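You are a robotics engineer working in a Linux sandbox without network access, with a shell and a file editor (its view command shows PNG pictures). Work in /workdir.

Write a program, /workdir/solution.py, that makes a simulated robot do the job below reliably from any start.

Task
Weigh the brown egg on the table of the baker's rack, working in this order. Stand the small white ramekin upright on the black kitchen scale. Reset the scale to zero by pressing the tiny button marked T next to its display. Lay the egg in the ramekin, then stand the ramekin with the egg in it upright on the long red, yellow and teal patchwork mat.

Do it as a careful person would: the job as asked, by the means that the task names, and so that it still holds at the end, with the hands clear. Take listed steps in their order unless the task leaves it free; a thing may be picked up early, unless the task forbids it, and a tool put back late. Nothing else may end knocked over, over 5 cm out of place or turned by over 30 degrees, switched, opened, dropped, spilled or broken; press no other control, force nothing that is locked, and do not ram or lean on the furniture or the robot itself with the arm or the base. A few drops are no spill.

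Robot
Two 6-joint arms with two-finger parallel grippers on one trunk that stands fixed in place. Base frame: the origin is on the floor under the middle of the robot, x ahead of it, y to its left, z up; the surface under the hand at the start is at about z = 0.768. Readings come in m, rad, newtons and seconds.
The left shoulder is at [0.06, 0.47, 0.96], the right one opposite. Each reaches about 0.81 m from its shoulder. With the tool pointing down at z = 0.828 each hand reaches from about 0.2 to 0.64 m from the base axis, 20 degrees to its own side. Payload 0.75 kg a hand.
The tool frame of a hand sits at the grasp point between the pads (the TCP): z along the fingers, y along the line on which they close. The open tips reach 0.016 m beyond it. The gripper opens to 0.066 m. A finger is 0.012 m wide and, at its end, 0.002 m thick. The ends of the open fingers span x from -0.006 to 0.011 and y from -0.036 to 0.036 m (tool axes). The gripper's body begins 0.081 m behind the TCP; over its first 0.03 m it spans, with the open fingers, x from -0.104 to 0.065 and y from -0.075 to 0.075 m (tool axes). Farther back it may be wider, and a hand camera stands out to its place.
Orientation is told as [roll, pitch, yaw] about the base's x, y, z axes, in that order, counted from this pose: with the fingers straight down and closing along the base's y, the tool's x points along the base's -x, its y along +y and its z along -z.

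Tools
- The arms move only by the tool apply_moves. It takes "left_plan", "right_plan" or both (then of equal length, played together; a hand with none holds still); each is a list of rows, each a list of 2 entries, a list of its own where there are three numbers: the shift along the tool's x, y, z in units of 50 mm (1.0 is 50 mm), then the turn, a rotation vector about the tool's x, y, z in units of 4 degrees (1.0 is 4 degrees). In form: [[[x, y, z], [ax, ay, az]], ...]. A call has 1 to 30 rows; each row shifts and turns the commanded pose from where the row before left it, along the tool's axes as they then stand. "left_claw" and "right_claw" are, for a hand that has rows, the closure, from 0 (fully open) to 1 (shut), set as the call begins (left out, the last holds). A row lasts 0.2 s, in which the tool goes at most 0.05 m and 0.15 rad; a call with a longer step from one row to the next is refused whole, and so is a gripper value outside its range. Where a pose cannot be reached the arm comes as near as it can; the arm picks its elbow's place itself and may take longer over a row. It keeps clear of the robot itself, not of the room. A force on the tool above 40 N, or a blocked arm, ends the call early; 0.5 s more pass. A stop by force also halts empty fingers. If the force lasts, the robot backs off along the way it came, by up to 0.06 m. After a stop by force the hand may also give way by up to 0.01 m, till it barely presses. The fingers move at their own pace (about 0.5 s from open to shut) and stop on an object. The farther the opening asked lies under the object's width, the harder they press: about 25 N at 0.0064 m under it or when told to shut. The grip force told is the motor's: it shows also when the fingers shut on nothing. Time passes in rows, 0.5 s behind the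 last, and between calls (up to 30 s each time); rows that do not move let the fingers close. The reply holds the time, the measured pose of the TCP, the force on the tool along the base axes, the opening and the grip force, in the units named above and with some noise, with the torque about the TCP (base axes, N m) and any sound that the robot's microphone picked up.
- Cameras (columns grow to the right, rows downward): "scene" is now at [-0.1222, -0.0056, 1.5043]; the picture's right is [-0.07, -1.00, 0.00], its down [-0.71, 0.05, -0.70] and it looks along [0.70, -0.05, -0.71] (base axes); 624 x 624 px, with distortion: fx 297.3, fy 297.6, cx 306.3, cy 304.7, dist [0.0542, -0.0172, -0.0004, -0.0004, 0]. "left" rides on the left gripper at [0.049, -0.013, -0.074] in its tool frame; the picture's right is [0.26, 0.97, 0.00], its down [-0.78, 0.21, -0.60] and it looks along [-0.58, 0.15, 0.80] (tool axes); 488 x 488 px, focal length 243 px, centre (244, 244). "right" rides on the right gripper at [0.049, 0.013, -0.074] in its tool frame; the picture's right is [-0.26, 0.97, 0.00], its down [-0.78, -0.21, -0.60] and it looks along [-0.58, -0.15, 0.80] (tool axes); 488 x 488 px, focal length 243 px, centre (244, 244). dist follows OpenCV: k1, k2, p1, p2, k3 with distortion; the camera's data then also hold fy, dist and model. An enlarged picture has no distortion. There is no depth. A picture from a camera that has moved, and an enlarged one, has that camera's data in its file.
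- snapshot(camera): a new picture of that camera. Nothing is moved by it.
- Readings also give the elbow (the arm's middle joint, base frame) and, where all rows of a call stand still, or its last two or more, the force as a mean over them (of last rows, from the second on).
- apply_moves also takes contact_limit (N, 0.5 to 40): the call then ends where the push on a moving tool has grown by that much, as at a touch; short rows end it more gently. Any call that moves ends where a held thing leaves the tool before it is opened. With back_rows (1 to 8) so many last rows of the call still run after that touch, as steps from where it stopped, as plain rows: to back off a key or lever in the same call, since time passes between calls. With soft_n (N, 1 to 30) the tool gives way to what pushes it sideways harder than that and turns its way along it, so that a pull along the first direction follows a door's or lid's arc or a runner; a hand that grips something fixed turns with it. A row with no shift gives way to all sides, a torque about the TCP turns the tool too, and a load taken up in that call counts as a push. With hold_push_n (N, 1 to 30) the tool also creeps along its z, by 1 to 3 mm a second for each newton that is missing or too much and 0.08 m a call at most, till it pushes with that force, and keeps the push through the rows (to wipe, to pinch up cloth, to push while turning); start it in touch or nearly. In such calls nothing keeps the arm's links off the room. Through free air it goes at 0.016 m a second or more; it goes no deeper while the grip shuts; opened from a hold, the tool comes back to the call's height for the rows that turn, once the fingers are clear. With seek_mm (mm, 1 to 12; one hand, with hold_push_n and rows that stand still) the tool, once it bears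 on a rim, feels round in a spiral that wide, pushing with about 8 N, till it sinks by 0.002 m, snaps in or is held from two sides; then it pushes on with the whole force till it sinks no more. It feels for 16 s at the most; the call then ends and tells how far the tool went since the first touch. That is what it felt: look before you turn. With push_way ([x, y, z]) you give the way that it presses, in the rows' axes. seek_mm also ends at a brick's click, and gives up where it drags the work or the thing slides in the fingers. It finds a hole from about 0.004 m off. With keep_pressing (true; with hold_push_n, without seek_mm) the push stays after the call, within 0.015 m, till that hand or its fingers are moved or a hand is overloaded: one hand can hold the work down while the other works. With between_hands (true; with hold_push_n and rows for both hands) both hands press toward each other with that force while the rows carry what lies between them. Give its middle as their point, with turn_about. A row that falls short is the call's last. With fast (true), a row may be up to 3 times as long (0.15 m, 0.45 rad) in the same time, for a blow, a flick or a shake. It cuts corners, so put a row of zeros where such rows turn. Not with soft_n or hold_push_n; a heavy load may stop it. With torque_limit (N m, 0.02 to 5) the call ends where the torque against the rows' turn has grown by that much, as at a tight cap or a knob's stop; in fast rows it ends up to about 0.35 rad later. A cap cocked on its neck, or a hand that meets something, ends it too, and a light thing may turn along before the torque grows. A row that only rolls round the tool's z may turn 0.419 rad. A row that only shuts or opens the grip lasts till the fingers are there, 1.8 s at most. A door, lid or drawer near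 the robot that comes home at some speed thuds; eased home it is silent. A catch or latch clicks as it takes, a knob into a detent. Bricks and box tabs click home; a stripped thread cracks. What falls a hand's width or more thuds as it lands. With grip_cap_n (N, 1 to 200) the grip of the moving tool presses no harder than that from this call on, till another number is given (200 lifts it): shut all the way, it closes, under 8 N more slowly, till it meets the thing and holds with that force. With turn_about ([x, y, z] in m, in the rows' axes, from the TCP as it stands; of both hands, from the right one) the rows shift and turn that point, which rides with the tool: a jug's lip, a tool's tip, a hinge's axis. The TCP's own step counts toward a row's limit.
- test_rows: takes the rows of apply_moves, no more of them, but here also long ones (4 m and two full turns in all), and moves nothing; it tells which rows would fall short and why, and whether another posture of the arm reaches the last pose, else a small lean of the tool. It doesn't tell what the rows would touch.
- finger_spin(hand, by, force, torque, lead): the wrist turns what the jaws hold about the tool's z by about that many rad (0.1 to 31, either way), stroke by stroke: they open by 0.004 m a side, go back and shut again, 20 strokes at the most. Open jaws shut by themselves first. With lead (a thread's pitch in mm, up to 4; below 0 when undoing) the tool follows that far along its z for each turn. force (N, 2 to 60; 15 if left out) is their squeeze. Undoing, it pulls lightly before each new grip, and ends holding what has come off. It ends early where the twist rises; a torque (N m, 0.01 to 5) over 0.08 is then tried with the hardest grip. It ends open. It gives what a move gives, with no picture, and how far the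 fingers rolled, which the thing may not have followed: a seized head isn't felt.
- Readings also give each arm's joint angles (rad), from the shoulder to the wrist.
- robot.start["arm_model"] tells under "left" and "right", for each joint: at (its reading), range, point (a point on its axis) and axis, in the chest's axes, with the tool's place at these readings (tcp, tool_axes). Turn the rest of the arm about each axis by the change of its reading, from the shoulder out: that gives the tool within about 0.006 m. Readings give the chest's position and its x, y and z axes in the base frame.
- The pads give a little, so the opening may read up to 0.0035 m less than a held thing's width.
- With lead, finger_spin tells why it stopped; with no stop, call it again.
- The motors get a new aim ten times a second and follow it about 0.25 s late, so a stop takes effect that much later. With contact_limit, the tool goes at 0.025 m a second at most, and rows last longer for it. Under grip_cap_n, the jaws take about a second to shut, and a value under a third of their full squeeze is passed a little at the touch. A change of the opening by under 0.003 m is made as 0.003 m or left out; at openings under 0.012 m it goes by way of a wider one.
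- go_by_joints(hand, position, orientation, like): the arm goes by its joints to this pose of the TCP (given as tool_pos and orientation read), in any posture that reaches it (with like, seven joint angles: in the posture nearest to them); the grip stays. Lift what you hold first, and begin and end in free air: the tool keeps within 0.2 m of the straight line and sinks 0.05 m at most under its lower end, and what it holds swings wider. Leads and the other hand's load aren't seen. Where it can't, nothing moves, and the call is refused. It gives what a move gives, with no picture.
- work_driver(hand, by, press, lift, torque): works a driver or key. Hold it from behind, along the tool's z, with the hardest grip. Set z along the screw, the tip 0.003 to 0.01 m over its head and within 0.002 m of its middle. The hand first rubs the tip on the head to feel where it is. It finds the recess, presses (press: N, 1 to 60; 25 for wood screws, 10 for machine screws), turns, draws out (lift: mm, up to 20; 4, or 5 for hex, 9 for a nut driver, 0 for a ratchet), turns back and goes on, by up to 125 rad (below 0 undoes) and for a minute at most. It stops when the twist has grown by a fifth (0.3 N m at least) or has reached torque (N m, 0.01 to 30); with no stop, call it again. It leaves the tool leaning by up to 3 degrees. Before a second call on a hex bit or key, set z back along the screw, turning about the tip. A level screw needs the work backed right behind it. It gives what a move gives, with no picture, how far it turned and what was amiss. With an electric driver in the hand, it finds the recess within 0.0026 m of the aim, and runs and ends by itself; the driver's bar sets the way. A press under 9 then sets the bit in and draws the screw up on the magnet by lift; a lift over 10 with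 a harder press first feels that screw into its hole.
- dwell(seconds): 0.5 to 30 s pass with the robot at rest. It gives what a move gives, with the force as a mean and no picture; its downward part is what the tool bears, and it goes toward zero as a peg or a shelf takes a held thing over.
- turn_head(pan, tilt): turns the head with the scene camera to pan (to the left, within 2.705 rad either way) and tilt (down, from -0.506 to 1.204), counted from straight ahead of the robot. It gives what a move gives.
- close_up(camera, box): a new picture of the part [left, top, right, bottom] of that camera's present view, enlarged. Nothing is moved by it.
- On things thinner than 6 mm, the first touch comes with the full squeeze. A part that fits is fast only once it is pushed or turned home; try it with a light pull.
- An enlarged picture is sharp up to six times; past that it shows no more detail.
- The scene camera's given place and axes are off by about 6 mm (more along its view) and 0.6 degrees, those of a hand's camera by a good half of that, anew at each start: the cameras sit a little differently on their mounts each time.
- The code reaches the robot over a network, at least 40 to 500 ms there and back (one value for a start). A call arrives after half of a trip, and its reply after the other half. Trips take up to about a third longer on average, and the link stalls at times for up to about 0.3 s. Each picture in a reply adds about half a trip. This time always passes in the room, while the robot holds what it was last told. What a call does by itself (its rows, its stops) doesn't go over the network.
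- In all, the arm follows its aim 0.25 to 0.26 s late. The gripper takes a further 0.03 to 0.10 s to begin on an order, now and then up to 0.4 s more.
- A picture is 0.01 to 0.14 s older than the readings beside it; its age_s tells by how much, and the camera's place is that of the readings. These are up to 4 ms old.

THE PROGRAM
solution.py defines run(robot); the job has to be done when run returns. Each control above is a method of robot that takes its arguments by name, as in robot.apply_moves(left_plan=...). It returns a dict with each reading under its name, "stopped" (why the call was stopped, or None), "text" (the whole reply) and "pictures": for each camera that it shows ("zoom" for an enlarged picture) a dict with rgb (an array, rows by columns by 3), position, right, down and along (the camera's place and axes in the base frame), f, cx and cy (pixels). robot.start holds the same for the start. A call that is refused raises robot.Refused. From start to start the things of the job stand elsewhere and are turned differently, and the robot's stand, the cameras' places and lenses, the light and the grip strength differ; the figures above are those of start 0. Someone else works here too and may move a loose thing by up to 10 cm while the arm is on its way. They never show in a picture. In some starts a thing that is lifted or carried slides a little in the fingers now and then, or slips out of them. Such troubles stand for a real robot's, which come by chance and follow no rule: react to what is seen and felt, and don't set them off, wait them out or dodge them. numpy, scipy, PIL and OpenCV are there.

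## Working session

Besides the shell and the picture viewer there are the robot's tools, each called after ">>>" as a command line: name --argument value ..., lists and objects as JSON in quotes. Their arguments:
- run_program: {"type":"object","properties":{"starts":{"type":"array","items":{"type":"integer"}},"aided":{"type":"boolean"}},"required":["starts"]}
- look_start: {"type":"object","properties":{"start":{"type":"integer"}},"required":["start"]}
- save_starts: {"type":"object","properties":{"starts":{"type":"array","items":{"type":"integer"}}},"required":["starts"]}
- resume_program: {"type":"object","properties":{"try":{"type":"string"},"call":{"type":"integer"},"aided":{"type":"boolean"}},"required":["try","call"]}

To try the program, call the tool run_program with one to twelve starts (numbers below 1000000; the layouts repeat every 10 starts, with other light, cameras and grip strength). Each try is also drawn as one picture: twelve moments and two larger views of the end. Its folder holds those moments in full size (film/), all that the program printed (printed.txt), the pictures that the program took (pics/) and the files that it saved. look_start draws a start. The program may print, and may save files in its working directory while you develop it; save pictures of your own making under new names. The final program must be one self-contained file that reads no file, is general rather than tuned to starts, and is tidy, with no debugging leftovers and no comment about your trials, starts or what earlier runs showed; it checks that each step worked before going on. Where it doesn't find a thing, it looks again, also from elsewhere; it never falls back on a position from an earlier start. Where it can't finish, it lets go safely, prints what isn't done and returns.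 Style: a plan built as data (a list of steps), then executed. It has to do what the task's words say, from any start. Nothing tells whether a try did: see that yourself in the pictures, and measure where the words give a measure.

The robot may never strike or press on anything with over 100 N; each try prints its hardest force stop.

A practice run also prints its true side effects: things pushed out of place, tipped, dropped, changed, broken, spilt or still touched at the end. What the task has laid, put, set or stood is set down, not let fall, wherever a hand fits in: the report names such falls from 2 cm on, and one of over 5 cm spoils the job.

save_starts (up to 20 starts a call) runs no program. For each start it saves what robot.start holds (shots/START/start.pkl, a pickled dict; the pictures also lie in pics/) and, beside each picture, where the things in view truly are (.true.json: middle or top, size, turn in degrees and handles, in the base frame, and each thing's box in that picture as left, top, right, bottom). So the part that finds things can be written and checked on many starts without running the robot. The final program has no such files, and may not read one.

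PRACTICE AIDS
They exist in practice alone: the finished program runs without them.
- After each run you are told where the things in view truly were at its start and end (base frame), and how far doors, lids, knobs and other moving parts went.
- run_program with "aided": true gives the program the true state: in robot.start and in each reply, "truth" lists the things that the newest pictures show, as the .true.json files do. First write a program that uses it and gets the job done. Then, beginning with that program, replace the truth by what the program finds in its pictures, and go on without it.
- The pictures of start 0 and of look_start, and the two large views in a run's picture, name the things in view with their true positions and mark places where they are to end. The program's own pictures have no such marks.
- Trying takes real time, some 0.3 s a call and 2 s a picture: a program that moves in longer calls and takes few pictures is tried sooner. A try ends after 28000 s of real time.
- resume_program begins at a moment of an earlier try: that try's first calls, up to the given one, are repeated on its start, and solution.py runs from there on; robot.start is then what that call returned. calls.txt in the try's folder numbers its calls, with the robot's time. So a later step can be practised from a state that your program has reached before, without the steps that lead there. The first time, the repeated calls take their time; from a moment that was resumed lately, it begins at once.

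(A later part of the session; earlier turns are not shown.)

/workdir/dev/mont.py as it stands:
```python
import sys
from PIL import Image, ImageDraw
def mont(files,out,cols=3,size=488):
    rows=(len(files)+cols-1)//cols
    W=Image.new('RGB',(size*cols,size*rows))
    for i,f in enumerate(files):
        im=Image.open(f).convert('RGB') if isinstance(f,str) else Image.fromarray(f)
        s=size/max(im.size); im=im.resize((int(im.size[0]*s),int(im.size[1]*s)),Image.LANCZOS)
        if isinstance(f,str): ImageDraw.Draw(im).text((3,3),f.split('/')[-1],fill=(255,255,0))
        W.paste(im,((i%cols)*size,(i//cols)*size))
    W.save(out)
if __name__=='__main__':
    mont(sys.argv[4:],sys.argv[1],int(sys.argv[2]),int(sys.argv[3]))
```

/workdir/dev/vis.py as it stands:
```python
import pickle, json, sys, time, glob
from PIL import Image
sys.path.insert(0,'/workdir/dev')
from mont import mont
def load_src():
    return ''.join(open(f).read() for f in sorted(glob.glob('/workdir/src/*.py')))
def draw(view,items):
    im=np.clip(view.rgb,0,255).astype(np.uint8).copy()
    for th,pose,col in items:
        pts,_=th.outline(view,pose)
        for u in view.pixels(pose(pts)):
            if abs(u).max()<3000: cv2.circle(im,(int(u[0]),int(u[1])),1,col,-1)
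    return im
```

```bash
cd /workdir; cat src/4_scene.py
```

```text
# ---------------------------------------------------------------------------- keeping track

def spread(shift, height, tilt, yaw):
    return np.array([shift, shift, height, tilt, tilt, yaw])


JOINT_SPREAD = np.array([0.5, 0.5, 0.5, 2.0, 2.0, 2.0]) * DEG
HAND_SPREAD = np.r_[JOINT_SPREAD, 0.015, 0.012, 0.004]
MOUNT_SPREAD = spread(0.004, 0.004, 0.007, 0.007)
TABLE_AREA = grid(np.arange(0.2, 0.9, 0.004), np.arange(-0.55, 0.55, 0.004))


def finger_edges(opening):
    """Points along the edges of both fingertips, and the way that each edge runs."""
    points, ways = [], []
    for side in (-1, 1):
        front, back = (np.array([x, side * opening / 2, TIP[2]]) for x in (0.007, -0.0029))
        for start, way in [(front, back - front), (back, 0.02 * np.array([-0.336, side * 0.087, -1])),
                           (front + side * 0.0014 * Y, 0.02 * np.array([0.206, side * 0.429, -1]))]:
            points += [start + share * way for share in np.linspace(0.15, 0.85, 12)]
            ways += [unit(way)] * 12
    return np.array(points), np.array(ways)


class Scene:
    """Where the things are. One Kalman filter joins their poses and the hand's error.

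    A held thing has the pose grip in the tool's axes; an egg in the ramekin has the pose
    nested in the ramekin's.
    """

    def __init__(self, robot, arm):
        self.robot, self.arm = robot, arm
        self.scale, self.ramekin, self.egg = self.things = [Scale(), Ramekin(), Egg()]
        self.mat, self.rack = Mat(), Rack()
        self.held = self.grip = self.nested = self.head = None
        self.told_mount = self.mount = (arm.reading.inverse()
                                        @ View.told_pose(robot.start["pictures"][arm.side]))
        self.mount_agreement, self.darkest = 0.4, np.inf
        self.head_gains, self.hand_gains = white_balance(robot.start["pictures"]["scene"]), np.ones(3)
        self.tried = []
        self.doubt = np.diag(np.r_[HAND_SPREAD, np.ones(18)] ** 2)
        self.looked_from = arm.joints(arm.reading)

    def slot(self, thing):
        first = 9 + 6 * self.things.index(thing)
        return slice(first, first + 6)

    def others(self, thing):
        return [other for other in (self.ramekin, self.egg) if other is not thing and other.pose]

    @property
    def missing(self):
        return [thing for thing in [self.mat, self.rack] + self.things if not thing.pose]

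    def carry_along(self):
        if self.held:
            self.held.pose = self.arm.pose @ self.grip
        if self.nested and self.ramekin.pose:
            self.egg.pose = self.ramekin.pose @ self.nested

    def relocate(self, thing, pose, shift):
        """Take a new pose for a thing, good to about shift, and forget what was known of it."""
        thing.pose, slot = pose, self.slot(thing)
        height, tilt = (0.0005, 0.003) if thing.lies_level(pose) else (0.0015, 0.1)
        self.doubt[slot] = self.doubt[:, slot] = 0
        self.doubt[slot, slot] = np.diag(spread(shift, height, tilt, thing.yaw_spread) ** 2)
        if thing is self.egg and self.over_ramekin(pose.p):
            self.nested = Pose(NEST, self.ramekin.pose.R.T @ pose.R)
        self.carry_along()

    def distrust_hand(self):
        self.doubt[:9, :9] += np.diag((HAND_SPREAD / 2) ** 2)

    # What stands on what.

    def floors(self, thing, pose):
        """The heights at which a thing may rest, highest first, each with a test of the place."""
        if thing is self.ramekin and not thing.lies_level(pose):
            return [(TABLE_Z + RAMEKIN_R * np.sin(pose.lean), lambda point: True)]
        floors = [(TABLE_Z, lambda point: True)]
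        if thing is not self.scale:
            if self.mat.pose:
                floors.append((self.mat.rests_at, lambda point: self.mat.margin(point) > -RAMEKIN_R))
            if self.scale.pose:
                floors.append((self.scale.rests_at, lambda point: self.scale.margin(point) > 0))
        if thing is self.egg and self.ramekin.pose:
            floors.append((self.ramekin.pose(NEST)[2] - EGG_B, self.over_ramekin))
        return [(height + thing.rests_at - TABLE_Z, test) for height, test in floors[::-1]]

    def over_ramekin(self, point):
        return self.ramekin.pose and length(flat(point - self.ramekin.pose(NEST))) < 0.015

    def rested(self, thing, pose, eye=None):
        """The pose at which the thing rests on something: right below, or as seen from the eye."""
        eye = pose.p + Z if eye is None else eye
        for height, test in self.floors(thing, pose):
            point = eye + (pose.p - eye) * (height - eye[2]) / (pose.p[2] - eye[2])
            if test(point):
                return Pose(point, turn(pose.yaw * Z) if thing.lies_level(pose) else pose.R)

    def release(self):
        """Note that the held thing has come to rest right below the hand."""
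        self.carry_along()
        thing, self.held = self.held, None
        self.relocate(thing, self.rested(thing, thing.pose), 0.004)

    # The head camera.

    def aim_head(self, pan):
        self.robot.turn_head(pan=pan, tilt=0.85)
        self.head = View(self.robot.snapshot(camera="scene")["pictures"]["scene"], self.head_gains)

    def head_view(self, point, zoom):
        size = np.array(self.head.free.shape[::-1])
        half = size.min() / zoom / 2
        centre = np.clip(self.head.pixels(point), half, size - half)
        box = np.r_[centre - half, centre + half].round().astype(int).tolist()
        return View(self.robot.close_up(camera="scene", box=box)["pictures"]["zoom"], self.head_gains)

    def overview(self):
        return self.head_view(np.array([0.52, 0, TABLE_Z]), 1.8)

    def find_furniture(self, view, things):
        for thing in things:
            sighting = thing.find(view)
            thing.pose = sighting.pose if sighting else thing.pose

    def survey(self):
        """Find the things anew. The scale, the ramekin or the egg has no pose afterwards if it isn't seen."""
        self.find_furniture(self.overview(), [self.mat, self.rack])
        view_at = lru_cache()(lambda y: self.head_view(np.array([0.5, y, TABLE_Z]), 3.1))
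        for thing in self.things:
            if thing is self.egg and self.ramekin.pose:
                if self.check_nest(self.head_view(self.ramekin.pose.p, 6)):
                    break
            if not any(self.confirm(thing, view) or self.search(thing, view)
                       for view in map(view_at, (0.12, -0.25, 0.4))):
                thing.pose = None

    def check_nest(self, view):
        """Whether the egg is in the ramekin."""
        if self.ramekin.looks_filled(view):
            self.nested = self.nested or Pose(NEST, turn(np.pi / 2 * Y))
            self.carry_along()
        elif self.nested:
            self.nested = self.egg.pose = None
        return self.nested

    def confirm(self, thing, view):
        """Whether the thing is still where it was thought to be."""
        if not thing.pose:
            return False
        others, slot = self.others(thing), self.slot(thing)
        sighting = thing.refine(view, thing.pose, spread(0.006, 0.006, 0.01, 0.1), others)
        self.doubt[slot, slot] += np.diag(spread(0.002, 0, 0, 0.01) ** 2)
        return (thing.credible(view, sighting, others) and sighting.support > 0.6
                and length(sighting.pose.p - thing.pose.p) < 0.008)

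    def search(self, thing, view, shift=0.005):
        """Look for the thing all over the table."""
        area = TABLE_AREA
        if self.rack.pose:
            points = np.c_[area, np.full(len(area), TABLE_Z + 0.02)]
            area = area[(self.rack.distance(points) > 0) & (self.rack.table_margin(points) > -0.02)]
        sighting = thing.search(view, area, self.others(thing) if thing is self.egg else ())
        if sighting:
            self.relocate(thing, self.rested(thing, sighting.pose, view.camera.p), shift)
        return sighting

    def check_on(self, base):
        """Look at the scale or the mat past the arm, and note it if it clearly stands elsewhere."""
        if base is self.mat:
            sighting = base.find(self.overview())
            if sighting and length(sighting.pose.p - base.pose.p) > 0.02:
                base.pose = sighting.pose
            return
        view = self.head_view(base.pose.p, 3.1)
        sighting = base.search(view, TABLE_AREA[length(TABLE_AREA - base.pose.p[:2]) < 0.16])
        if sighting and sighting.support > 0.85:
            pose = self.rested(base, sighting.pose, view.camera.p)
            if length(pose.p - base.pose.p) > 0.02:
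                self.relocate(base, pose, 0.005)

    def display_reads_zero(self):
        """True or False, or None if the display can't be read."""
        view = self.head_view(self.scale.pose.p, 6)
        sighting = self.scale.track(view, 0.02, spread(0.02, 0.001, 0.001, 0.1))
        return sighting and self.scale.reads_zero(view, sighting.pose)

    # The hand camera.

    def hand_picture(self, box=None):
        side = self.arm.side
        picture = (self.robot.close_up(camera=side, box=box)["pictures"]["zoom"] if box
                   else self.robot.snapshot(camera=side)["pictures"][side])
        self.arm.reading = View.told_pose(picture) @ self.told_mount.inverse()
        return picture

    def calibrate(self):
        """Fit the camera's place on the gripper to the open fingertips, dark against the robot's platform.

        A lit face can be as light as the platform, so each pixel counts at its darkest so far.
        """
        picture = self.hand_picture([110, 70, 370, 330])
        self.hand_gains = white_balance(picture)
        view = View(picture, self.hand_gains, self.told_mount)
        view.rgb = self.darkest = np.minimum(self.darkest, 120 * view.rgb / np.median(view.rgb))
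        points, ways = finger_edges(OPEN)
        middles = np.repeat([finger(OPEN, side).mean(0) for side in (-1, 1)], len(points) // 2, 0)
        ground, change = tinted(0.65 * np.median(view.rgb), (-2, 2), (-2, 2)), np.zeros(6)
        for reach in (36, 24, 14, 8, 4, 3):
            camera = self.told_mount.nudged(change)
            pixels = view.pixels(points, camera)
            normals = unit(view.pixels(points + 0.001 * ways, camera) - pixels)[:, ::-1] * [1, -1]
            normals *= np.sign(np.sum(normals * (view.pixels(middles, camera) - pixels), 1))[:, None]
            pixels, found = find_edges(view, pixels, normals, reach, ground)
            edges = Edges(points[found], pixels[found], normals[found])

            def misses(values):
                return edges.misses(view, Pose(np.zeros(3)), self.told_mount.nudged(values))

            change, _ = robust_fit(misses, change, np.diag((3 / MOUNT_SPREAD) ** 2), reach / 3)
        agreement = np.sum(abs(misses(change)) < 1.5) / len(points)
        if agreement > self.mount_agreement:
            self.mount, self.mount_agreement = self.told_mount.nudged(change), agreement
        return agreement > 0.94

    def hand_view(self):
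        view = View(self.hand_picture(), self.hand_gains, self.mount)
        for side, part in product((-1, 1), (finger, knuckle)):
            view.cover(part(self.arm.opening, side))
        view.camera = self.arm.pose @ self.mount
        self.carry_along()
        return view

    def search_by_hand(self):
        view = self.hand_view()
        self.find_furniture(view, [thing for thing in (self.mat, self.rack) if not thing.pose])
        for thing in self.things:
            if not thing.pose and self.search(thing, view, 0.02) and thing is self.ramekin:
                self.check_nest(view)

    def look(self, reach=0.035):
        """Take a picture with the hand camera, learn from it, and return the things that it shows."""
        view = self.hand_view()
        joints = self.arm.joints(self.arm.reading)
        drift = min(0.03 + 0.4 * length(joints - self.looked_from), 0.5) * np.r_[JOINT_SPREAD, [0.003] * 3]
        self.doubt[:9, :9] += np.diag(drift ** 2)
        self.looked_from = joints
        seen = [self.held] if self.held and self.check_grip(view) else []
        for thing in self.things:
            carried = thing is self.held or (thing is self.egg and self.nested)
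            if not carried and self.locate(thing, view, reach):
                seen.append(thing)
                view.camera = self.arm.pose @ self.mount
        return seen

    def check_grip(self, view):
        sighting = self.held.track(view, 0.012, spread(0.006, 0.006, 0.15, 0.15), self.others(self.held))
        if sighting:
            self.grip = self.arm.pose.inverse() @ sighting.pose
            self.carry_along()
        return sighting

    def ramekin_came_along(self, before):
        """Whether the rim by the fingers has kept its place in the picture, rather than in the room."""
        after = self.hand_view()
        mouth = self.ramekin.pose(np.vstack([circle(r, RAMEKIN_H) for r in np.arange(0.012, RAMEKIN_R, 0.003)]))
        mouth = mouth[before.shows(before.pixels(mouth)) & after.shows(after.pixels(mouth))]
        near = mouth[np.argsort(length(mouth - self.arm.pose(TIP)))[:100]]
        was = before.brownness(before.pixels(near))
        came, stayed = (np.corrcoef(was, after.brownness(view.pixels(near)))[0, 1] for view in (before, after))
        return came > stayed

    def locate(self, thing, view, reach):
        turns = np.sqrt(np.diag(self.doubt)[self.slot(thing)][3:] + 0.04 ** 2)
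        sighting = thing.track(view, reach, np.r_[[0.02] * 3, turns], self.others(thing))
        if not sighting:
            return False
        if sighting.pose.R[:, 0] @ thing.pose.R[:, 0] < 0:
            thing.pose = Pose(thing.pose.p, thing.pose.R @ turn(np.pi * Z))
        if self.fuse(thing, view, sighting.pose, sigmas=3.2):
            return True
        self.relocate(thing, self.rested(thing, sighting.pose), 0.03)
        return self.fuse(thing, view, sighting.pose, sigmas=5)

    def fuse(self, thing, view, seen, sigmas):
        """Correct the hand and the things by one sighting, unless that would be too big a surprise."""
        slot = self.slot(thing)
        points, normals = thing.outline(view, seen)
        clear = thing.unhidden(view, seen(points), self.others(thing))
        edges = Edges(points[clear], view.pixels(seen(points[clear])), normals[clear])

        def misses(values):
            camera = self.arm.true_pose(self.arm.error + values[:9]) @ self.mount
            return edges.misses(view, thing.pose.nudged(values[slot]), camera) / 3

        information = np.linalg.inv(self.doubt)
        change, known = robust_fit(misses, np.zeros(len(information)), information, 1000)
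        if change @ information @ change > sigmas ** 2:
            return False
        self.doubt = np.linalg.inv(known)
        self.arm.error += change[:9]
        for each in self.things:
            each.pose = each.pose and each.pose.nudged(change[self.slot(each)])
        self.carry_along()
        return True

    # Room to move.

    def crowding(self, points, berth, spared=()):
        """A cost that soars as a cloud of points comes nearer than berth to anything."""
        spared = [*spared, self.held]
        if self.nested and self.ramekin in spared:
            spared.append(self.egg)
        ground = TABLE_Z + MAT_H * (self.mat.margin(points) > -RAMEKIN_R if self.mat.pose else 0)
        gaps = [points[..., 2] - ground] + ([self.rack.distance(points) - 0.006] if self.rack.pose else [])
        gaps += [thing.distance(points) for thing in self.things if thing.pose and thing not in spared]
        return sum((berth / np.maximum(gap.min(-1), 0.001)) ** 3 for gap in gaps)

    def effort(self, pose, opening, spared=()):
        """The cost of working at a pose, with room to rise from it. What was tried before costs more."""
        points = pose(np.vstack([gripper(opening), GRIPPER_BODY + 0.025 * pose.R[2] - 0.025 * Z]))
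        again = sum(np.exp(-(length(pose.p - old.p) / 0.03) ** 2) * max(pose.R[:, 1] @ old.R[:, 1], 0) ** 12
                    for old in self.tried)
        return self.arm.strain(pose) + self.crowding(points, 0.009, spared) + 6 * again

    def standoff(self, goal):
        """A pose back from the goal, to look from; nearer where the shelf is in the way."""
        poses = [goal.shifted(0.025 * Z - back * goal.R[:, 2]) for back in (0.05, 0.04, 0.03, 0.025)]
        return next((pose for pose in poses if self.rack.distance(pose(GRIPPER_BODY)).min() > 0.025), poses[-1])

    def route(self, goal, berth):
        """The easiest of some paths to the goal, each rising just enough to keep a berth."""
        arm, start = self.arm, self.arm.pose
        shape = np.vstack([gripper(arm.opening)] + ([self.grip(self.held.hull[::5])] if self.held else []))
        middle, lifts = start.toward(goal, 0.5), np.arange(0, 0.1, 0.004)
        dip = min(start.p[2], goal.p[2]) - middle.p[2]
        detours = np.vstack([np.zeros(3), dip * Z, circle(0.06, dip, 6), circle(0.13, dip, 6)])
        by_joints = arm.place((arm.joints_for(start) + arm.joints_for(goal)) / 2).R
        routes = []
        attitudes = [middle.R] if self.held is self.ramekin else [middle.R, by_joints]
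        for detour, axes in product(detours, attitudes):
            via = Pose(middle.p + detour, axes)
            path = [start] + between(start, via, 0.018, 0.12) + between(via, goal, 0.018, 0.12)
            costs = np.array([self.crowding(pose(shape) + lifts[:, None, None] * Z, berth) for pose in path])
            least = lifts[(costs + 2 * lifts / berth).argmin(1)]
            apart = abs(np.subtract.outer(*[np.arange(len(path))] * 2))
            rise = (least - 0.012 * apart).max(1)
            path = [pose.shifted(height * Z) for pose, height in zip(path, rise)]
            worst = max(arm.strain(pose) + self.crowding(pose(shape), berth / 2) for pose in path[1:])
            jerk = abs(np.diff([arm.joints_for(pose) for pose in path], axis=0)).max()
            routes.append((worst + (jerk / 0.6) ** 4 + 100 * rise.max() + 15 * length(flat(detour)), path))
            if routes[-1][0] < 1.5 + arm.strain(start) + arm.strain(goal):
                break
        cost, path = min(routes, key=lambda route: route[0])
        if cost > 200:
            raise Trouble("there is no free way")
        return between(start, path[0], 0.01, 0.1) + path[1:-1] + between(path[-1], goal, 0.01, 0.1)
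```

```bash
cd /workdir; cat src/2_vision.py
```

```text
# ---------------------------------------------------------------------------- seeing

class View:
    """A picture, the pose of its camera, and the part of it that the fingers leave free."""

    def __init__(self, picture, gains, camera=None):
        self.camera = camera or self.told_pose(picture)
        self.f, self.centre = picture["f"], np.array([picture["cx"], picture["cy"]])
        balanced = np.minimum(picture["rgb"] * gains, 255 * gains.min())
        self.rgb = cv2.GaussianBlur(balanced.astype(np.float32), (0, 0), 0.8)
        self.free = np.zeros(self.rgb.shape[:2], np.uint8)
        self.free[3:-3, 3:-3] = 1

    @staticmethod
    def told_pose(picture):
        axes = np.array([picture["right"], picture["down"], picture["along"]], float).T
        return Pose(np.array(picture["position"], float), Rotation.from_matrix(axes).as_matrix())

    def pixels(self, points, camera=None):
        local = (camera or self.camera).local(points)
        return self.centre + self.f * local[..., :2] / np.maximum(local[..., 2:], 0.005)

    def depth(self, points):
        return self.camera.local(points)[..., 2]

    def hits(self, pixels, origin, normal):
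        """Where the rays through the pixels meet a plane."""
        rays = np.c_[(pixels - self.centre) / self.f, np.ones(len(pixels))] @ self.camera.R.T
        return self.camera.p + rays * ((origin - self.camera.p) @ normal / (rays @ normal))[:, None]

    def colours(self, pixels):
        where = [pixels[..., 1] - 0.5, pixels[..., 0] - 0.5]
        return np.stack([map_coordinates(self.rgb[..., c], where, order=1, mode="nearest")
                         for c in range(3)], -1)

    def brownness(self, pixels):
        """What tells the egg from the china, in shade and in glare."""
        _, red, blue = tones(self.colours(pixels))
        return red - blue

    def shows(self, pixels):
        return map_coordinates(self.free, [pixels[..., 1] - 0.5, pixels[..., 0] - 0.5], order=0) > 0

    def cover(self, points):
        hull = cv2.convexHull(self.pixels(points).astype(np.int32))
        cv2.fillConvexPoly(self.free, hull, 0)
        cv2.polylines(self.free, [hull], True, 0, 9)


def tones(rgb):
    """Brightness, and redness and blueness as logarithms of their ratio to green."""
    red, green, blue = np.moveaxis(np.log(rgb + 4), -1, 0)
    return rgb.mean(-1), red - green, blue - green


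def white_balance(picture):
    """The gains that make the commonest near-grey, that of the robot's platform, neutral."""
    bright, red, blue = tones(cv2.blur(np.asarray(picture["rgb"], np.float32), (5, 5)))
    tints, grey = np.stack([red, blue], -1)[(bright > 40) & (bright < 220)], np.zeros(2)
    for width in (0.2, 0.1, 0.05):
        near = tints[length(tints - grey) < width]
        grey = np.median(near, 0) if len(near) else grey
    return np.exp([-grey[0], 0, -grey[1]])


def tinted(darkest, redness, blueness, glare=np.inf):
    """A test for the colours within these bounds. Brighter than glare, the red is clipped."""
    def test(rgb):
        bright, red, blue = tones(rgb)
        return ((bright > darkest) & ((red > redness[0]) | (bright > glare)) & (red < redness[1])
                & (blue > blueness[0]) & (blue < blueness[1]))
    return test


EGG_BROWN = tinted(40, (0.08, 0.50), (-0.48, -0.08), glare=200)
CHINA_WHITE = tinted(55, (-0.05, 0.14), (-0.23, 0.04))
DISPLAY_GREEN = tinted(70, (-0.14, 0.03), (-0.18, 0.03))
ANY_LIGHT = tinted(70, (-2, 2), (-2, 2))
PINE = tinted(35, (0.26, 0.60), (-1.2, -0.45))


def contrast(inner, outer):
    """How clearly a colour stands out from a darker or differently tinted one, from 0 to 1."""
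    (bright, red, blue), (bright_out, red_out, blue_out) = tones(inner), tones(outer)
    lighter = np.maximum(np.log((bright + 4) / (bright_out + 4)), 0)
    return np.minimum(length(np.stack([lighter / 0.5, (red - red_out) / 0.14,
                                       (blue - blue_out) / 0.14], -1)), 1)


def find_edges(view, pixels, normals, reach, accepts):
    """Look along each normal for the strongest step from a light, accepted colour to another.

    Returns the places, and for each whether there is such a step.
    """
    offsets = np.arange(-reach - 2.5, reach + 2.6, 0.5)
    line = pixels[:, None] + normals[:, None] * offsets[:, None]
    rgb = view.colours(line)
    even = 20 * np.sqrt(rgb + 10)
    step = even[:, 3:-7] - even[:, 7:-3]
    strength = length(np.stack([np.maximum(step.mean(-1), 0), 1.5 * (step[..., 0] - step[..., 1]),
                                1.5 * (step[..., 2] - step[..., 1])], -1))
    peaks = np.zeros(strength.shape, bool)
    peaks[:, 1:-1] = (strength[:, 1:-1] >= strength[:, :-2]) & (strength[:, 1:-1] > strength[:, 2:])
    usable = peaks & accepts(rgb[:, :-10]) & view.shows(line[:, 5:-5])
    usable &= strength > 7
    nearness = 1 - 0.5 * (offsets[5:-5] / reach) ** 2
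    best = np.clip((usable * np.sqrt(strength) * nearness).argmax(1), 1, strength.shape[1] - 2)
    rows = np.arange(len(pixels))
    before, peak, after = (strength[rows, best + i] for i in (-1, 0, 1))
    fine = np.clip(0.25 * (before - after) / np.minimum(before - 2 * peak + after, -1e-6), -0.25, 0.25)
    return pixels + normals * (offsets[best + 5] + fine)[:, None], usable[rows, best]


class Edges(NamedTuple):
    """Points of a model's outline, and the edges of a picture that were matched to them."""
    points: np.ndarray
    pixels: np.ndarray
    normals: np.ndarray

    def misses(self, view, pose, camera=None):
        return np.sum((view.pixels(pose(self.points), camera) - self.pixels) * self.normals, 1)


class Sighting(NamedTuple):
    pose: Pose
    visible: float
    support: float


class Thing:
    """A thing with a convex outline and a colour; pose is None until it has been seen."""
    name = ""
    hull = holes = colour = middle = None
    rests_at = TABLE_Z
    yaws = (0.0,)
    yaw_spread = 0.05
    band = 0.004
    blur = 1.2
    shade = 1

    def __init__(self):
        self.pose = None

    def lies_level(self, pose):
        return True

    def lit_or_shaded(self, rgb):
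        return type(self).colour(rgb) | type(self).colour(self.shade * rgb)

    def outline(self, view, pose):
        """Points along the outline in the thing's own axes, and their normals in the picture."""
        points, normals = [], []
        for cloud, sign, count in [(self.hull, 1, 64)] + [(hole, -1, 32) for hole in self.holes or ()]:
            pixels = view.pixels(pose(cloud))
            order = cv2.convexHull(pixels.astype(np.float32), returnPoints=False)[:, 0]
            sides = pixels[np.roll(order, -1)] - pixels[order]
            run = np.r_[0, np.cumsum(length(sides))]
            at = (np.arange(count) + 0.5) / count * run[-1]
            i = np.clip(np.searchsorted(run, at) - 1, 0, len(order) - 1)
            share = ((at - run[i]) / np.maximum(length(sides[i]), 1e-9))[:, None]
            points.append(cloud[order[i]] * (1 - share) + cloud[np.roll(order, -1)[i]] * share)
            normals.append(sign * unit(sides[i][:, ::-1] * [1, -1]))
        return np.vstack(points), np.vstack(normals)

    @staticmethod
    def unhidden(view, points, others):
        sight = points[:, None] + unit(view.camera.p - points)[:, None] * np.arange(0.002, 0.09, 0.003)[:, None]
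        clear = view.shows(view.pixels(points)) & (view.depth(points) > 0.02)
        for other in others:
            clear &= other.distance(sight).min(1) > 0.0005
        return clear

    def edges(self, view, pose, reach, others=()):
        """The matched edges, the share of the outline that is in view, and how many points that is."""
        points, normals = self.outline(view, pose)
        clear = self.unhidden(view, pose(points), others)
        pixels, found = find_edges(view, view.pixels(pose(points)), normals, reach, self.lit_or_shaded)
        keep = clear & found
        return Edges(points[keep], pixels[keep], normals[keep]), clear.mean(), clear.sum()

    def refine(self, view, pose, spread, others=()):
        """Fit the outline to the picture, within about spread (three shifts, three turns)."""
        first = max(1.5 * self.band * view.f / view.depth(pose.p), 4)
        change = np.zeros(6)
        for reach in np.geomspace(first, 2.5, 5):
            edges, _, _ = self.edges(view, pose.nudged(change), reach, others)
            if len(edges.points) < 10:
                return Sighting(pose, 0, 0)
            change, _ = robust_fit(lambda values: edges.misses(view, pose.nudged(values)), change,
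                                   np.diag(1 / np.square(spread)), max(reach / 3, self.blur))
        return self.judge(view, pose.nudged(change), others)

    def judge(self, view, pose, others=()):
        edges, visible, count = self.edges(view, pose, 2 * self.blur + 1, others)
        agreement = np.exp(-0.5 * (edges.misses(view, pose) / self.blur) ** 2).sum()
        return Sighting(pose, visible, agreement / max(count, 1))

    def likeness(self, view, model, places):
        """For each place, how well the picture there matches the outline that the model pose has."""
        points, normals = self.outline(view, model)
        anchor = model(self.middle)
        shape = (view.pixels(model(points)) - view.pixels(anchor))[::2] * view.depth(anchor)
        across = normals[::2] * self.band * view.f
        anchors = places + (anchor - model.p)
        centres, depths = view.pixels(anchors)[:, None], view.depth(anchors)[:, None, None]
        inner, outer = centres + (shape - across) / depths, centres + (shape + across) / depths
        shown = view.shows(inner) & view.shows(outer)
        inside = view.colours(inner)
        fits = shown * type(self).colour(inside) * contrast(inside, view.colours(outer))
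        return fits.sum(1) / np.maximum(shown.sum(1) + 3, 16)

    def spot(self, view, models, places, spread, others=()):
        """The best sighting of the thing at any of the places, turned like one of the models."""
        places = places[view.depth(places) > 0.04]
        if not len(places) or view.depth(models[0].p) < 0.04:
            return None
        scores = np.array([self.likeness(view, model, places) for model in models])
        sightings = []
        while len(sightings) < 6 and scores.max() > 0.4:
            m, i = np.unravel_index(scores.argmax(), scores.shape)
            scores[:, length(places - places[i]) < 0.02] = 0
            sighting = self.best_turn(view, Pose(places[i], models[m].R), spread, others)
            sightings.append(sighting)
            if self.credible(view, sighting, others) and sighting.support > 0.75:
                break
        return self.surest([s for s in sightings if self.credible(view, s, others)])

    @staticmethod
    def surest(sightings):
        return max(sightings, key=lambda s: s.support * min(s.visible, 0.8), default=None)

    def best_turn(self, view, pose, spread, others):
        return self.refine(view, pose, spread, others)

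    def credible(self, view, sighting, others):
        return sighting.visible > 0.3 and sighting.support > 0.55

    def search(self, view, area, others=()):
        """Look for the thing anywhere in an area (a grid of x and y), resting at its height."""
        places = np.c_[area, np.full(len(area), self.rests_at)]
        near = view.pixels(places + self.middle)
        colour = cv2.dilate(type(self).colour(view.rgb).astype(np.uint8), np.ones((15, 15)))
        places = places[map_coordinates(colour * view.free, near[:, ::-1].T, order=0) > 0]
        middle = np.r_[area.mean(0), self.rests_at]
        return self.spot(view, [Pose(middle, turn(yaw * Z)) for yaw in self.yaws], places,
                         [0.02, 0.02, 0.015, 0.001, 0.001, 1.0], others)

    def track(self, view, reach, spread, others=()):
        """Look for the thing within reach of where it is thought to be."""
        if view.depth(self.pose.p) < 0.04:
            return None
        sighting = self.best_turn(view, self.pose, spread, others)
        if self.credible(view, sighting, others) and sighting.support > 0.8:
            return sighting
        across = np.arange(-reach, reach + 1e-6, 0.003)
        along = unit(self.pose.p - view.camera.p)
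        side = unit(np.cross(along, view.camera.R[:, 1]))
        steps = grid(across, across, [-reach / 2, 0, reach / 2])
        places = self.pose.p + steps @ [side, np.cross(along, side), along]
        sightings = [sighting, self.spot(view, [self.pose], places, spread, others)]
        return self.surest([s for s in sightings if s and self.credible(view, s, others)])

    def has_colour(self, view, points, share, others):
        """Whether this share of the points in view has the thing's colour, and not all in shade."""
        rgb = view.colours(view.pixels(points[self.unhidden(view, points, others)]))
        return (self.lit_or_shaded(rgb).sum() > share * len(rgb)
                and type(self).colour(rgb).sum() > share / 2 * len(rgb))


class Ramekin(Thing):
    """Its origin is the middle of its base."""
    name = "ramekin"
    hull = np.vstack([circle(RAMEKIN_R, 0.0), circle(RAMEKIN_R, RAMEKIN_H - 0.001)])
    holes = [circle(RAMEKIN_INNER_R, RAMEKIN_H)]
    rim = circle((RAMEKIN_R + RAMEKIN_INNER_R) / 2, RAMEKIN_H)
    colour = CHINA_WHITE
    shade = 2
    middle = RAMEKIN_H / 2 * Z
    yaw_spread = 0.001

    @property
    def yaws(self):
        """Being round, it keeps the heading that it had, and so does an egg in it."""
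        return [self.pose.yaw if self.pose else 0.0]

    def lies_level(self, pose):
        return pose.lean < 8 * DEG

    def distance(self, points):
        local = self.pose.local(points)
        section = np.stack([length(local[..., :2]), local[..., 2]], -1)
        return np.minimum(box_distance(section, [RAMEKIN_INNER_R, 0], [RAMEKIN_R, RAMEKIN_H]),
                          box_distance(section, [-1, 0], [RAMEKIN_R, RAMEKIN_FLOOR]))

    def refine(self, view, pose, spread, others=()):
        return super().refine(view, pose, np.r_[spread[:5], 1e-4], others)

    def best_turn(self, view, pose, spread, others):
        """It may lean, as with one side on the scale, if that fits clearly better."""
        first = self.refine(view, pose, spread, others)
        if first.support > 0.8 or first.visible < 0.5:
            return first
        leaning = self.refine(view, first.pose, np.r_[spread[:3], 0.3, 0.3], others)
        return leaning if leaning.support > first.support + 0.15 and leaning.pose.lean < 35 * DEG else first

    def credible(self, view, sighting, others):
        return (sighting.visible > 0.25 and sighting.support > 0.45
                and self.has_colour(view, sighting.pose(self.rim), 0.6, others))

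    def looks_filled(self, view):
        """Whether something clearly browner than the near wall stands in its mouth."""
        mouth = self.pose(np.vstack([circle(radius, RAMEKIN_H) for radius in (0.006, 0.011, 0.016, 0.02)]))
        wall = self.pose(circle(RAMEKIN_R, RAMEKIN_H / 2))
        wall = wall[np.argsort(length(wall - view.camera.p))[:20]]
        mouth, wall = (view.brownness(view.pixels(points)) for points in (mouth, wall))
        return np.percentile(mouth, 90) - np.median(wall) > 0.14


class Egg(Thing):
    """Its origin is its middle, and its x points to the pointed end."""
    name = "egg"
    hull = np.vstack([circle(EGG_B * np.sqrt(1 - t * t) * (1 - EGG_TAPER * t), EGG_A * t, 32)[:, [2, 0, 1]]
                      for t in np.cos(np.linspace(0, np.pi, 29))])
    colour = EGG_BROWN
    shade = 3
    middle = np.zeros(3)
    rests_at = TABLE_Z + EGG_B
    yaws = np.arange(0, 180, 45) * DEG
    yaw_spread = 0.2

    def lies_level(self, pose):
        return False

    def distance(self, points):
        local = self.pose.local(points)
        girth = EGG_B * (1 - EGG_TAPER * np.clip(local[..., :1] / EGG_A, -1, 1))
        radii = EGG_A * X + girth * (Y + Z)
        size = length(local / radii)
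        return size * (size - 1) / np.maximum(length(local / radii ** 2), 1e-9)

    def best_turn(self, view, pose, spread, others):
        """The more the heading is in doubt, the more ways are tried: both ends, then crosswise."""
        yaws = (0, np.pi, np.pi / 2, -np.pi / 2)[:4 if spread[5] > 0.5 else 2 if spread[5] > 0.16 else 1]
        tries = [self.refine(view, Pose(pose.p, pose.R @ turn(yaw * Z)), spread, others) for yaw in yaws]
        return max(tries, key=lambda sighting: sighting.support)

    def credible(self, view, sighting, others):
        crown = sighting.pose.p + 0.6 * self.hull[::7] + 0.006 * Z
        return (super().credible(view, sighting, others) and self.has_colour(view, crown, 0.8, others)
                and self.stands_out(view, sighting.pose, others))

    def search(self, view, area, others=()):
        """With no hint of where it lies, it takes a clearer outline to tell it from other round things."""
        sighting = super().search(view, area, others)
        return sighting if sighting and sighting.support > 0.7 else None

    def stands_out(self, view, pose, others):
        """Whether most of the outline parts clearly different colours, unlike the grain of brown wood."""
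        points, normals = self.outline(view, pose)
        pixels, across = view.pixels(pose(points)), normals * self.band * view.f / view.depth(pose.p)
        steps = contrast(view.colours(pixels - across), view.colours(pixels + across))
        return np.median(steps[self.unhidden(view, pose(points), others)]) > 0.7


class Scale(Thing):
    """It is known by its display, whose middle is its origin."""
    name = "scale"
    hull = rectangle(DISPLAY_HALF)
    colour = DISPLAY_GREEN
    middle = np.zeros(3)
    rests_at = TABLE_Z + SCALE_H
    yaws = np.arange(-90, 90, 15) * DEG
    band = 0.003

    def distance(self, points):
        return box_distance(self.pose.local(points) - SCALE_MIDDLE,
                            np.r_[-SCALE_HALF, -SCALE_H], np.r_[SCALE_HALF, 0])

    def margin(self, points):
        """How far the points lie inside the scale's rim."""
        return -box_distance((self.pose.local(points) - SCALE_MIDDLE)[..., :2], -SCALE_HALF, SCALE_HALF)

    def button_mark(self, view, pose):
        """How much lighter the letter on the button is than the glass round it."""
        spot = np.c_[grid(*[np.linspace(-0.005, 0.005, 11)] * 2), np.zeros(121)]
        letter, glass = (view.colours(view.pixels(pose(BUTTON + points))).mean(-1)
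                         for points in (spot, circle(0.014)))
        return np.percentile(letter, 92) / (np.percentile(glass, 80) + 4)

    def best_turn(self, view, pose, spread, others):
        """Where the heading is open, the button tells which way round the scale stands."""
        sighting = self.refine(view, pose, spread, others)
        if spread[5] < 0.5:
            return sighting
        ways = [sighting.pose, sighting.pose.nudged(np.pi * np.r_[0, 0, 0, Z])]
        pose = max(ways, key=lambda way: self.button_mark(view, way))
        return Sighting(pose, sighting.visible, sighting.support * (self.button_mark(view, pose) > 1.4))

    @staticmethod
    def glyphs(view, pose):
        """The characters on the display from left to right, as masks; None if it is hidden."""
        rows, columns = np.arange(0.0105, -0.0105, -0.0003), np.arange(0.028, -0.028, -0.0003)
        pixels = view.pixels(pose(np.c_[grid(rows, columns), np.zeros(len(rows) * len(columns))]))
        face = view.colours(pixels).mean(-1).reshape(len(rows), -1)
        paper, ink = np.percentile(face, [70, 2])
        dark = face < (paper + ink) / 2
        if not view.shows(pixels).all() or ink > 0.7 * paper or dark.mean() > 0.4:
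            return None
        count, labels, stats, _ = cv2.connectedComponentsWithStats(dark.astype(np.uint8))
        marks = sorted((stats[i].tolist(), i) for i in range(1, count) if stats[i, cv2.CC_STAT_AREA] > 40)
        return [labels[top:top + height, left:left + width] == i for (left, top, width, height, _), i in marks]

    def reads_zero(self, view, pose):
        """Whether the display shows a lone 0 before the unit; None if it can't be read."""
        glyphs = self.glyphs(view, pose)
        if glyphs is None or len(glyphs) < 2:
            return None
        height, width = glyphs[0].shape
        if len(glyphs) > 2 or not 1.15 * width < height:
            return False
        waist = glyphs[0][height * 3 // 10:height * 7 // 10]
        return bool(not waist[:, width // 2].any() and waist[:, :width // 2].any(1).all()
                    and waist[:, width // 2:].any(1).all())


class Mat(Thing):
    """Its origin is the middle of its top, and its x points from the red patch to the yellow one."""
    name = "mat"
    hull = rectangle(MAT_HALF)
    colour = ANY_LIGHT
    rests_at = TABLE_Z + MAT_H
    band = 0.016
    blur = 2.5
    cell = 0.01

    def pattern(self):
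        """Its colours on a grid: teal, with a red, a yellow and a dotted patch, on the dark table."""
        cells = np.full((52, 18, 3), (60, 45, 38), np.float32)
        cells[2:50, 2:16] = 180, 202, 190
        cells[11:23, 2:15] = 215, 132, 113
        cells[23:35, 2:15] = 222, 202, 128
        cells[35:47, 2:15] = 215, 172, 155
        return cells

    def find(self, view):
        """Match the pattern to the table as seen from above, at each heading; then fit the outline."""
        def traits(rgb):
            bright, red, blue = tones(rgb)
            return np.dstack([0.15 * np.log(bright + 4), red, blue]).astype(np.float32)

        pattern, matches = traits(self.pattern()), []
        steps = np.arange(-0.6, 0.6, self.cell / 2) + self.cell / 4
        plane = np.c_[grid(steps, steps), np.zeros(len(steps) ** 2)]
        for yaw in np.arange(0, 180, 7.5) * DEG:
            frame = Pose(np.array([0.5, 0, self.rests_at]), turn(yaw * Z))
            where = view.pixels(frame(plane)).reshape(len(steps), -1, 2).astype(np.float32) - 0.5
            above = cv2.remap(view.rgb, where, None, cv2.INTER_LINEAR, borderValue=(100, 100, 100))
            above = traits(cv2.resize(above, None, fx=0.5, fy=0.5, interpolation=cv2.INTER_AREA))
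            for way in (1, -1):
                scores = cv2.matchTemplate(above, pattern[::way, ::way].copy(), cv2.TM_CCOEFF_NORMED)
                middle = np.unravel_index(scores.argmax(), scores.shape) + np.array(pattern.shape[:2]) / 2
                place = Pose(np.r_[self.cell * middle - 0.6, 0], np.diag([way, way, 1]))
                matches.append((scores.max(), frame @ place))
        score, pose = max(matches, key=lambda match: match[0])
        return self.refine(view, pose, [0.005, 0.005, 1e-4, 1e-4, 1e-4, 0.03]) if score > 0.5 else None

    def margin(self, points):
        """How far a ramekin standing at the points is from overhanging the mat."""
        return -box_distance(self.pose.local(points)[..., :2], -MAT_HALF, MAT_HALF) - RAMEKIN_R


class Rack:
    """The bread box, the shelf above it and the posts, counted from the box's near left corner."""
    name = "bread box"
    parts = [([0, -BREAD_BOX_SIZE[1], 0], [BREAD_BOX_SIZE[0], 0, BREAD_BOX_SIZE[2]]),
             ([0, -0.47, SHELF_Z - TABLE_Z], [0.40, 0.45, 1.0]),
             ([-0.03, 0.41, 0], [0.40, 0.45, 1.0]),
             ([0.33, -0.47, 0], [0.40, 0.45, 1.0])]
    table = ([-0.22, -0.50], [0.33, 0.41])

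    def __init__(self):
        self.pose = None

    def find(self, view):
        """The lower edge of the box's door gives its front, and the pine's left end its side."""
        pine = cv2.morphologyEx(PINE(view.rgb).astype(np.uint8), cv2.MORPH_OPEN, np.ones((3, 3)))
        blobs = blobs_of(cv2.morphologyEx(pine, cv2.MORPH_CLOSE, np.ones((7, 7))), 3000)
        if not blobs:
            return None
        blob = max(blobs, key=len)
        columns = np.unique(blob[:, 0])
        columns = columns[len(columns) // 8:len(columns) * 6 // 10]
        lowest = np.array([[u, blob[blob[:, 0] == u, 1].max()] for u in columns])
        sill = view.hits(lowest, (TABLE_Z + 0.015) * Z, Z)[:, :2].astype(np.float32)
        dx, dy, x, y = cv2.fitLine(sill, cv2.DIST_L1, 0, 1e-3, 1e-3)[:, 0]
        front = Pose(np.array([x, y, TABLE_Z]), turn(wrap(np.arctan2(dy, dx) + np.pi / 2, np.pi) * Z))
        face = front.local(view.hits(blob, front.p, front.R[:, 0]))
        left, right = np.percentile(face[face[:, 2] < BREAD_BOX_SIZE[2], 1], [99.7, 0.3])
        if not 0.25 < left - right < 0.55:
            return None
        return Sighting(Pose(front(np.array([-0.008, left + 0.004, 0])), front.R), 1, 1)

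    def distance(self, points):
        local = self.pose.local(points)
        return np.min([box_distance(local, np.array(low), np.array(high)) for low, high in self.parts], 0)

    def table_margin(self, points):
        return -box_distance(self.pose.local(points)[..., :2], *np.array(self.table))


def blobs_of(mask, least):
    """The pixels of each connected part of a mask that has at least so many."""
    count, labels, stats, _ = cv2.connectedComponentsWithStats(mask.astype(np.uint8))
    return [np.argwhere(labels == i)[:, ::-1] + 0.5 for i in range(1, count)
            if stats[i, cv2.CC_STAT_AREA] >= least]
```

```bash
cd /workdir; cat dev/looks.py; echo ------; cat dev/trace.py; echo -----; cat dev/tr.sh; ls runs | tail -30
```

```text
# usage: looks.py run out.png cols size call... : replay, and draw the beliefs after the looks at these calls
import sys
exec(open('/workdir/dev/vis.py').read())
RUN,OUT,COLS,SIZE=sys.argv[1:5]; CALLS=[int(a) for a in sys.argv[5:]]
exec(open(RUN+'/solution.py').read().replace("open('trace.txt', 'w')","open('/tmp/trace.txt','w')"))
print=lambda *a,**k: None
ims=[]; _hv=Scene.hand_view; _lk=Scene.look
def hv(s):
    s._v=_hv(s); return s._v
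def lk(s,*a):
    r=_lk(s,*a)
    if s.robot.i in CALLS:
        v=s._v; v.camera=s.arm.pose@s.mount
        im=draw(v,[(t,t.pose,(0,255,0) if t in r else (255,0,255)) for t in s.things if t.pose and v.depth(t.pose.p)>0.02])
        cv2.putText(im,str(s.robot.i),(5,20),0,.7,(255,255,0),2)
        f=f'/tmp/l{len(ims)}.png'; Image.fromarray(im).save(f); ims.append(f)
        if s.robot.i==max(CALLS): raise Replay.End()
    return r
Scene.hand_view=hv; Scene.look=lk
try: run(Replay(RUN))
except Replay.End: pass
import subprocess; subprocess.run(['python3','/workdir/dev/mont.py',OUT,COLS,SIZE]+ims)
------
np.set_printoptions(suppress=True, linewidth=200, precision=1)
def _wrap(cls, name, after):
    f = getattr(cls, name)
    def g(self, *a, **k):
        t0 = time.process_time()
        r = f(self, *a, **k); after(self, r, time.process_time() - t0, *a, **k); return r
    setattr(cls, name, g)
def _n(robot): return robot.i if isinstance(robot, Replay) else len(robot.log) - 1
_out = open('trace.txt', 'w')
def say(*a): print(*a, file=_out, flush=True)
def _follow(s, r, dt, path, *a, **k):
    g = path[-1]
    say(_n(s.robot), s.side[0], 'move', len(path), g.p * 1000, 'miss', (s.pose.p - g.p) * 1000, 'q', ((s.joints(s.reading) - s.joints_for(g)) * 1000).round(), 'F', s.reply[s.side + '_force'], 'w', s.opening, 't', s.reply['time'])
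_wrap(Arm, 'follow', _follow)
_wrap(Arm, 'shut', lambda s, r, dt, *a: say(_n(s.robot), 'grip', s.squeeze, r, s.reply['left_finger_force']))
def _show(t): return f"{t.name} {t.pose.p * 1000} y{t.pose.yaw / DEG:.0f} t{np.arccos(np.clip(t.pose.R[2, 2], -1, 1)) / DEG:.0f}" if t.pose else t.name + ' none'
_wrap(Scene, 'look', lambda s, r, dt, *a: say(_n(s.robot), f'look {dt:.1f}s', [_show(t) for t in r], 'e', s.arm.error[:6] / DEG, s.arm.error[6:] * 1000, (s.grip.p * 1000, round(s.grip.local(TIP)[2] * 1000, 1)) if s.held else ''))
_wrap(Scene, 'survey', lambda s, r, dt, *a: say(_n(s.robot), f'survey {dt:.1f}s', [_show(t) for t in s.things + [s.mat, s.rack]]))
_wrap(Scene, 'calibrate', lambda s, r, dt: say(_n(s.robot), 'calibrate', r, round(s.mount_agreement, 2), (s.mount.p - s.told_mount.p) * 1000))
_wrap(Scene, 'display_reads_zero', lambda s, r, dt: say(_n(s.robot), 'zero?', r))
_wrap(Scene, 'route', lambda s, r, dt, g, b: say(f'  route {dt:.1f}s top', round(max(p.p[2] for p in r), 3)))
_cheapest = cheapest
def cheapest(options, what, last=None):
    t0 = time.process_time(); options = list(options); r = _cheapest(options, what, last)
    say(f'  choose {time.process_time() - t0:.1f}s c{min(c for c, p in options if p is r):.1f} az', round(heading(np.cross(r.R[:, 1], Z)) / DEG), 'tilt', round(np.arccos(-r.R[2, 2]) / DEG), 'q', _arm[0].joints_for(r).round(2).tolist())
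    return r
_arm = []
_hv = Scene.hand_view
def _hand_view(s):
    s._last = _hv(s); return s._last
Scene.hand_view = _hand_view
def _came(s, r, dt, before):
    after = s._last
    mouth = s.ramekin.pose(np.vstack([circle(r_, RAMEKIN_H) for r_ in np.arange(0.012, RAMEKIN_R, 0.003)]))
    mouth = mouth[before.shows(before.pixels(mouth)) & after.shows(after.pixels(mouth))]
    near = mouth[np.argsort(length(mouth - s.arm.pose(TIP)))[:100]]
    was = before.brownness(before.pixels(near))
    say(_n(s.robot), 'hangs?', r, [round(float(np.corrcoef(was, after.brownness(view.pixels(near)))[0, 1]), 2) for view in (before, after)], len(mouth))
_wrap(Scene, 'ramekin_came_along', _came)
_wrap(Job, '__init__', lambda s, r, dt, *a: _arm.insert(0, s.arm))
_wrap(Scene, 'check_on', lambda s, r, dt, b: say(_n(s.robot), 'check', _show(b)))
def _filled(s, r, dt, view):
    def brownness(points):
        _, red, blue = tones(view.colours(view.pixels(points)))
        return red - blue
    mouth = s.pose(np.vstack([circle(radius, RAMEKIN_H) for radius in (0.006, 0.011, 0.016, 0.02)]))
    wall = s.pose(circle(RAMEKIN_R, RAMEKIN_H / 2))
    wall = wall[np.argsort(length(wall - view.camera.p))[:20]]
    say('  filled', r, round(float(np.percentile(brownness(mouth), 90) - np.median(brownness(wall))), 3))
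_wrap(Ramekin, 'looks_filled', _filled)
_wrap(Scene, 'fuse', lambda s, r, dt, t, v, seen, sigmas: r or say('  rejected', t.name, sigmas, (seen.p - t.pose.p) * 1000))
-----
#!/bin/sh
# compact trace: tr.sh run [from-call]
awk -v from=${2:-0} '{ if ($1 ~ /^[0-9]+$/) n=$1; if (n+0>=from) print }' $1/trace.txt | grep -v '  route' | sed -E "s/ +/ /g; s/\[ /[/g; s/ \]/]/g; s/ q \[[^]]*\] F/ F/; s/array//g; s/'//g; s/ l move [0-9]+//; s/, mat .*//; s/ t [0-9.]+$//" | cut -c1-${3:-200}
028_start89
029_start82
030_start82
031_start82
032_start82
032_start83
032_start85
033_start82
034_start90
034_start91
034_start92
034_start93
034_start94
034_start95
034_start96
034_start97
034_start98
034_start99
035_start100
035_start101
035_start102
035_start103
035_start104
035_start105
035_start106
035_start107
035_start108
035_start109
035_start118
035_start119
```

```bash
cd /workdir; sed -i 's/_hv/_hv2/g' dev/looks.py; dev/tr.sh runs/035_start104 38 190 | head -40; python3 dev/looks.py runs/035_start104 m0.png 3 488 45 47 2>&1 | tail -3
```

```text
38 [430.7 158.8 832.] miss [0.3 -0.3 0.5] F [6.3, -6.7, -0.2] w 0.0
39 [250. 330. 990.] miss [-0.2 0. 0.7] F [-3.5, 1.0, -0.5] w 0.0
 filled False 0.032
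42 survey 1.9s [scale [429.2 215.1 788.] y-0 t0, ramekin [536.4 216. 788.] y27 t0, egg [594.6 50.8 791.2] y-165 t0
43 zero? True
## Next: lay the egg in the ramekin
 choose 1.3s c12.0 az -7 tilt 60 q [-0.83, 1.22, 0.93, 1.47, 0.58, -1.87]
44 [547. 56.9 846.2] miss [-1.3 0.5 -0.1] F [-6.0, 7.2, 0.5] w 0.0661
45 look 0.1s [egg [597.3 50.9 790.9] y17 t2] e [-0.1 -0. 0.2 0.8 1.1 0.1] [-3.6 1.9 -0.8] 
 choose 1.1s c23.6 az -65 tilt 45 q [-0.54, 1.22, 0.78, -0.8, 0.58, 1.14]
46 [580.8 87.1 858.5] miss [0.3 1.1 -0.6] F [2.9, -0.6, -1.2] w 0.0661
47 look 0.2s [] e [-0.1 -0. 0.2 0.8 1.1 0.1] [-3.6 1.9 -0.8] 
## Trouble: the egg isnt where it was
48 [250. 330. 990.] miss [0.4 -0. 0.2] F [-4.5, 2.7, -3.2] w 0.0661
 filled False 0.033
52 survey 2.1s [scale [428.5 215.1 788.] y-0 t0, ramekin [536.4 216. 788.] y27 t0, egg [594.6 50.8 791.2] y-165 t0
53 zero? True
## Next: lay the egg in the ramekin
 choose 1.3s c13.5 az -7 tilt 60 q [-0.83, 1.23, 0.93, 1.47, 0.58, -1.86]
54 [547. 57. 846.2] miss [0.1 -1.4 0.5] F [5.8, -8.3, -2.3] w 0.0661
55 look 0.2s [egg [594.4 50.8 791.2] y-165 t3] e [-0.1 0. 0.2 1.1 1.3 0.3] [-3.2 1.8 -1.] 
 choose 1.2s c13.2 az -8 tilt 60 q [-0.83, 1.22, 0.94, 1.47, 0.57, -1.87]
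56 [589.8 51.4 821.2] miss [0.3 0.4 -2.] F [-2.5, 3.9, -1.4] w 0.0661
57 look 0.1s [egg [594.6 50.3 791.2] y-166 t5] e [-0.1 0. 0.1 1.3 1. 0.4] [-4.1 2.9 -0.8] 
58 [590. 51. 796.2] miss [-0.5 -0.8 2.6] F [0.0, -0.6, -0.5] w 0.0661
59 [590. 51. 796.2] miss [-0.5 -0.6 1.4] F [9.9, -9.9, -4.8] w 0.0661
60 look 0.3s [egg [594.5 50.2 791.2] y-167 t6] e [-0.1 0. 0. 0.9 1. -0.1] [-3.8 3.2 -0.7] 
61 grip 10 0.0427 8.4
62 [589.6 51.3 811.2] miss [-2. 1.9 -5.8] F [-1.9, 2.4, -2.9] w 0.0427
63 [589.6 51.3 811.2] miss [-0.9 0.8 -3.2] F [-8.7, 9.6, 0.2] w 0.0427
64 look 0.1s [egg [592.6 50.3 801.7] y-170 t6] e [-0.1 0. 0. 0.9 1. -0.1] [-3.8 3.2 -0.7] (([3. , -1.4, 5.4]), np.float64(-3.6))
 choose 0.1s c0.5 az -28 tilt 15 q [-0.49, 0.85, 1.21, -0.02, 0.8, 0.0]
65 [538.4 216.5 872.3] miss [1.2 2.6 -3.] F [7.1, -3.1, -1.3] w 0.0427
66 look 0.1s [egg [536.8 218.7 861.] y179 t54, ramekin [536.4 216.2 788.] y27 t0] e [-0.1 0.1 0.1 0.7 1.1 -0.3] [-3.9 2.9 -2.] (([3.2, -1.2, 5.4]), np.float64(-2.7))
67 [538.5 216.4 862.3] miss [0.5 0.9 -0.3] F [-5.5, 3.2, -3.9] w 0.0427
68 look 0.2s [egg [537.4 217.3 855.7] y179 t53, ramekin [536.3 216. 788.] y27 t0] e [-0.1 0. 0. 0.6 1.1 -0.3] [-3.8 3. -2.1] (([3.2, -1.2, 5.4]), np.float64(-2.7))
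69 [538.4 216.2 840.3] miss [-0.7 -0.3 0.4] F [3.5, -0.8, -2.8] w 0.0427
70 look 0.1s [egg [535.8 216.5 834.6] y-178 t53, ramekin [536. 215.9 788.] y27 t0] e [-0.1 -0. 0. 0.5 1.2 -0.3] [-3.5 3.1 -2.2] (([3.3, -1.2, 5.3]), np.float64(-2.7))
71 [538. 216.6 840.6] miss [-0. -0.9 0.4] F [13.3, -8.7, 0.0] w 0.0497
72 [538. 216.6 854.6] miss [0.1 1.4 2.1] F [-7.2, 3.2, -2.9] w 0.0497
```

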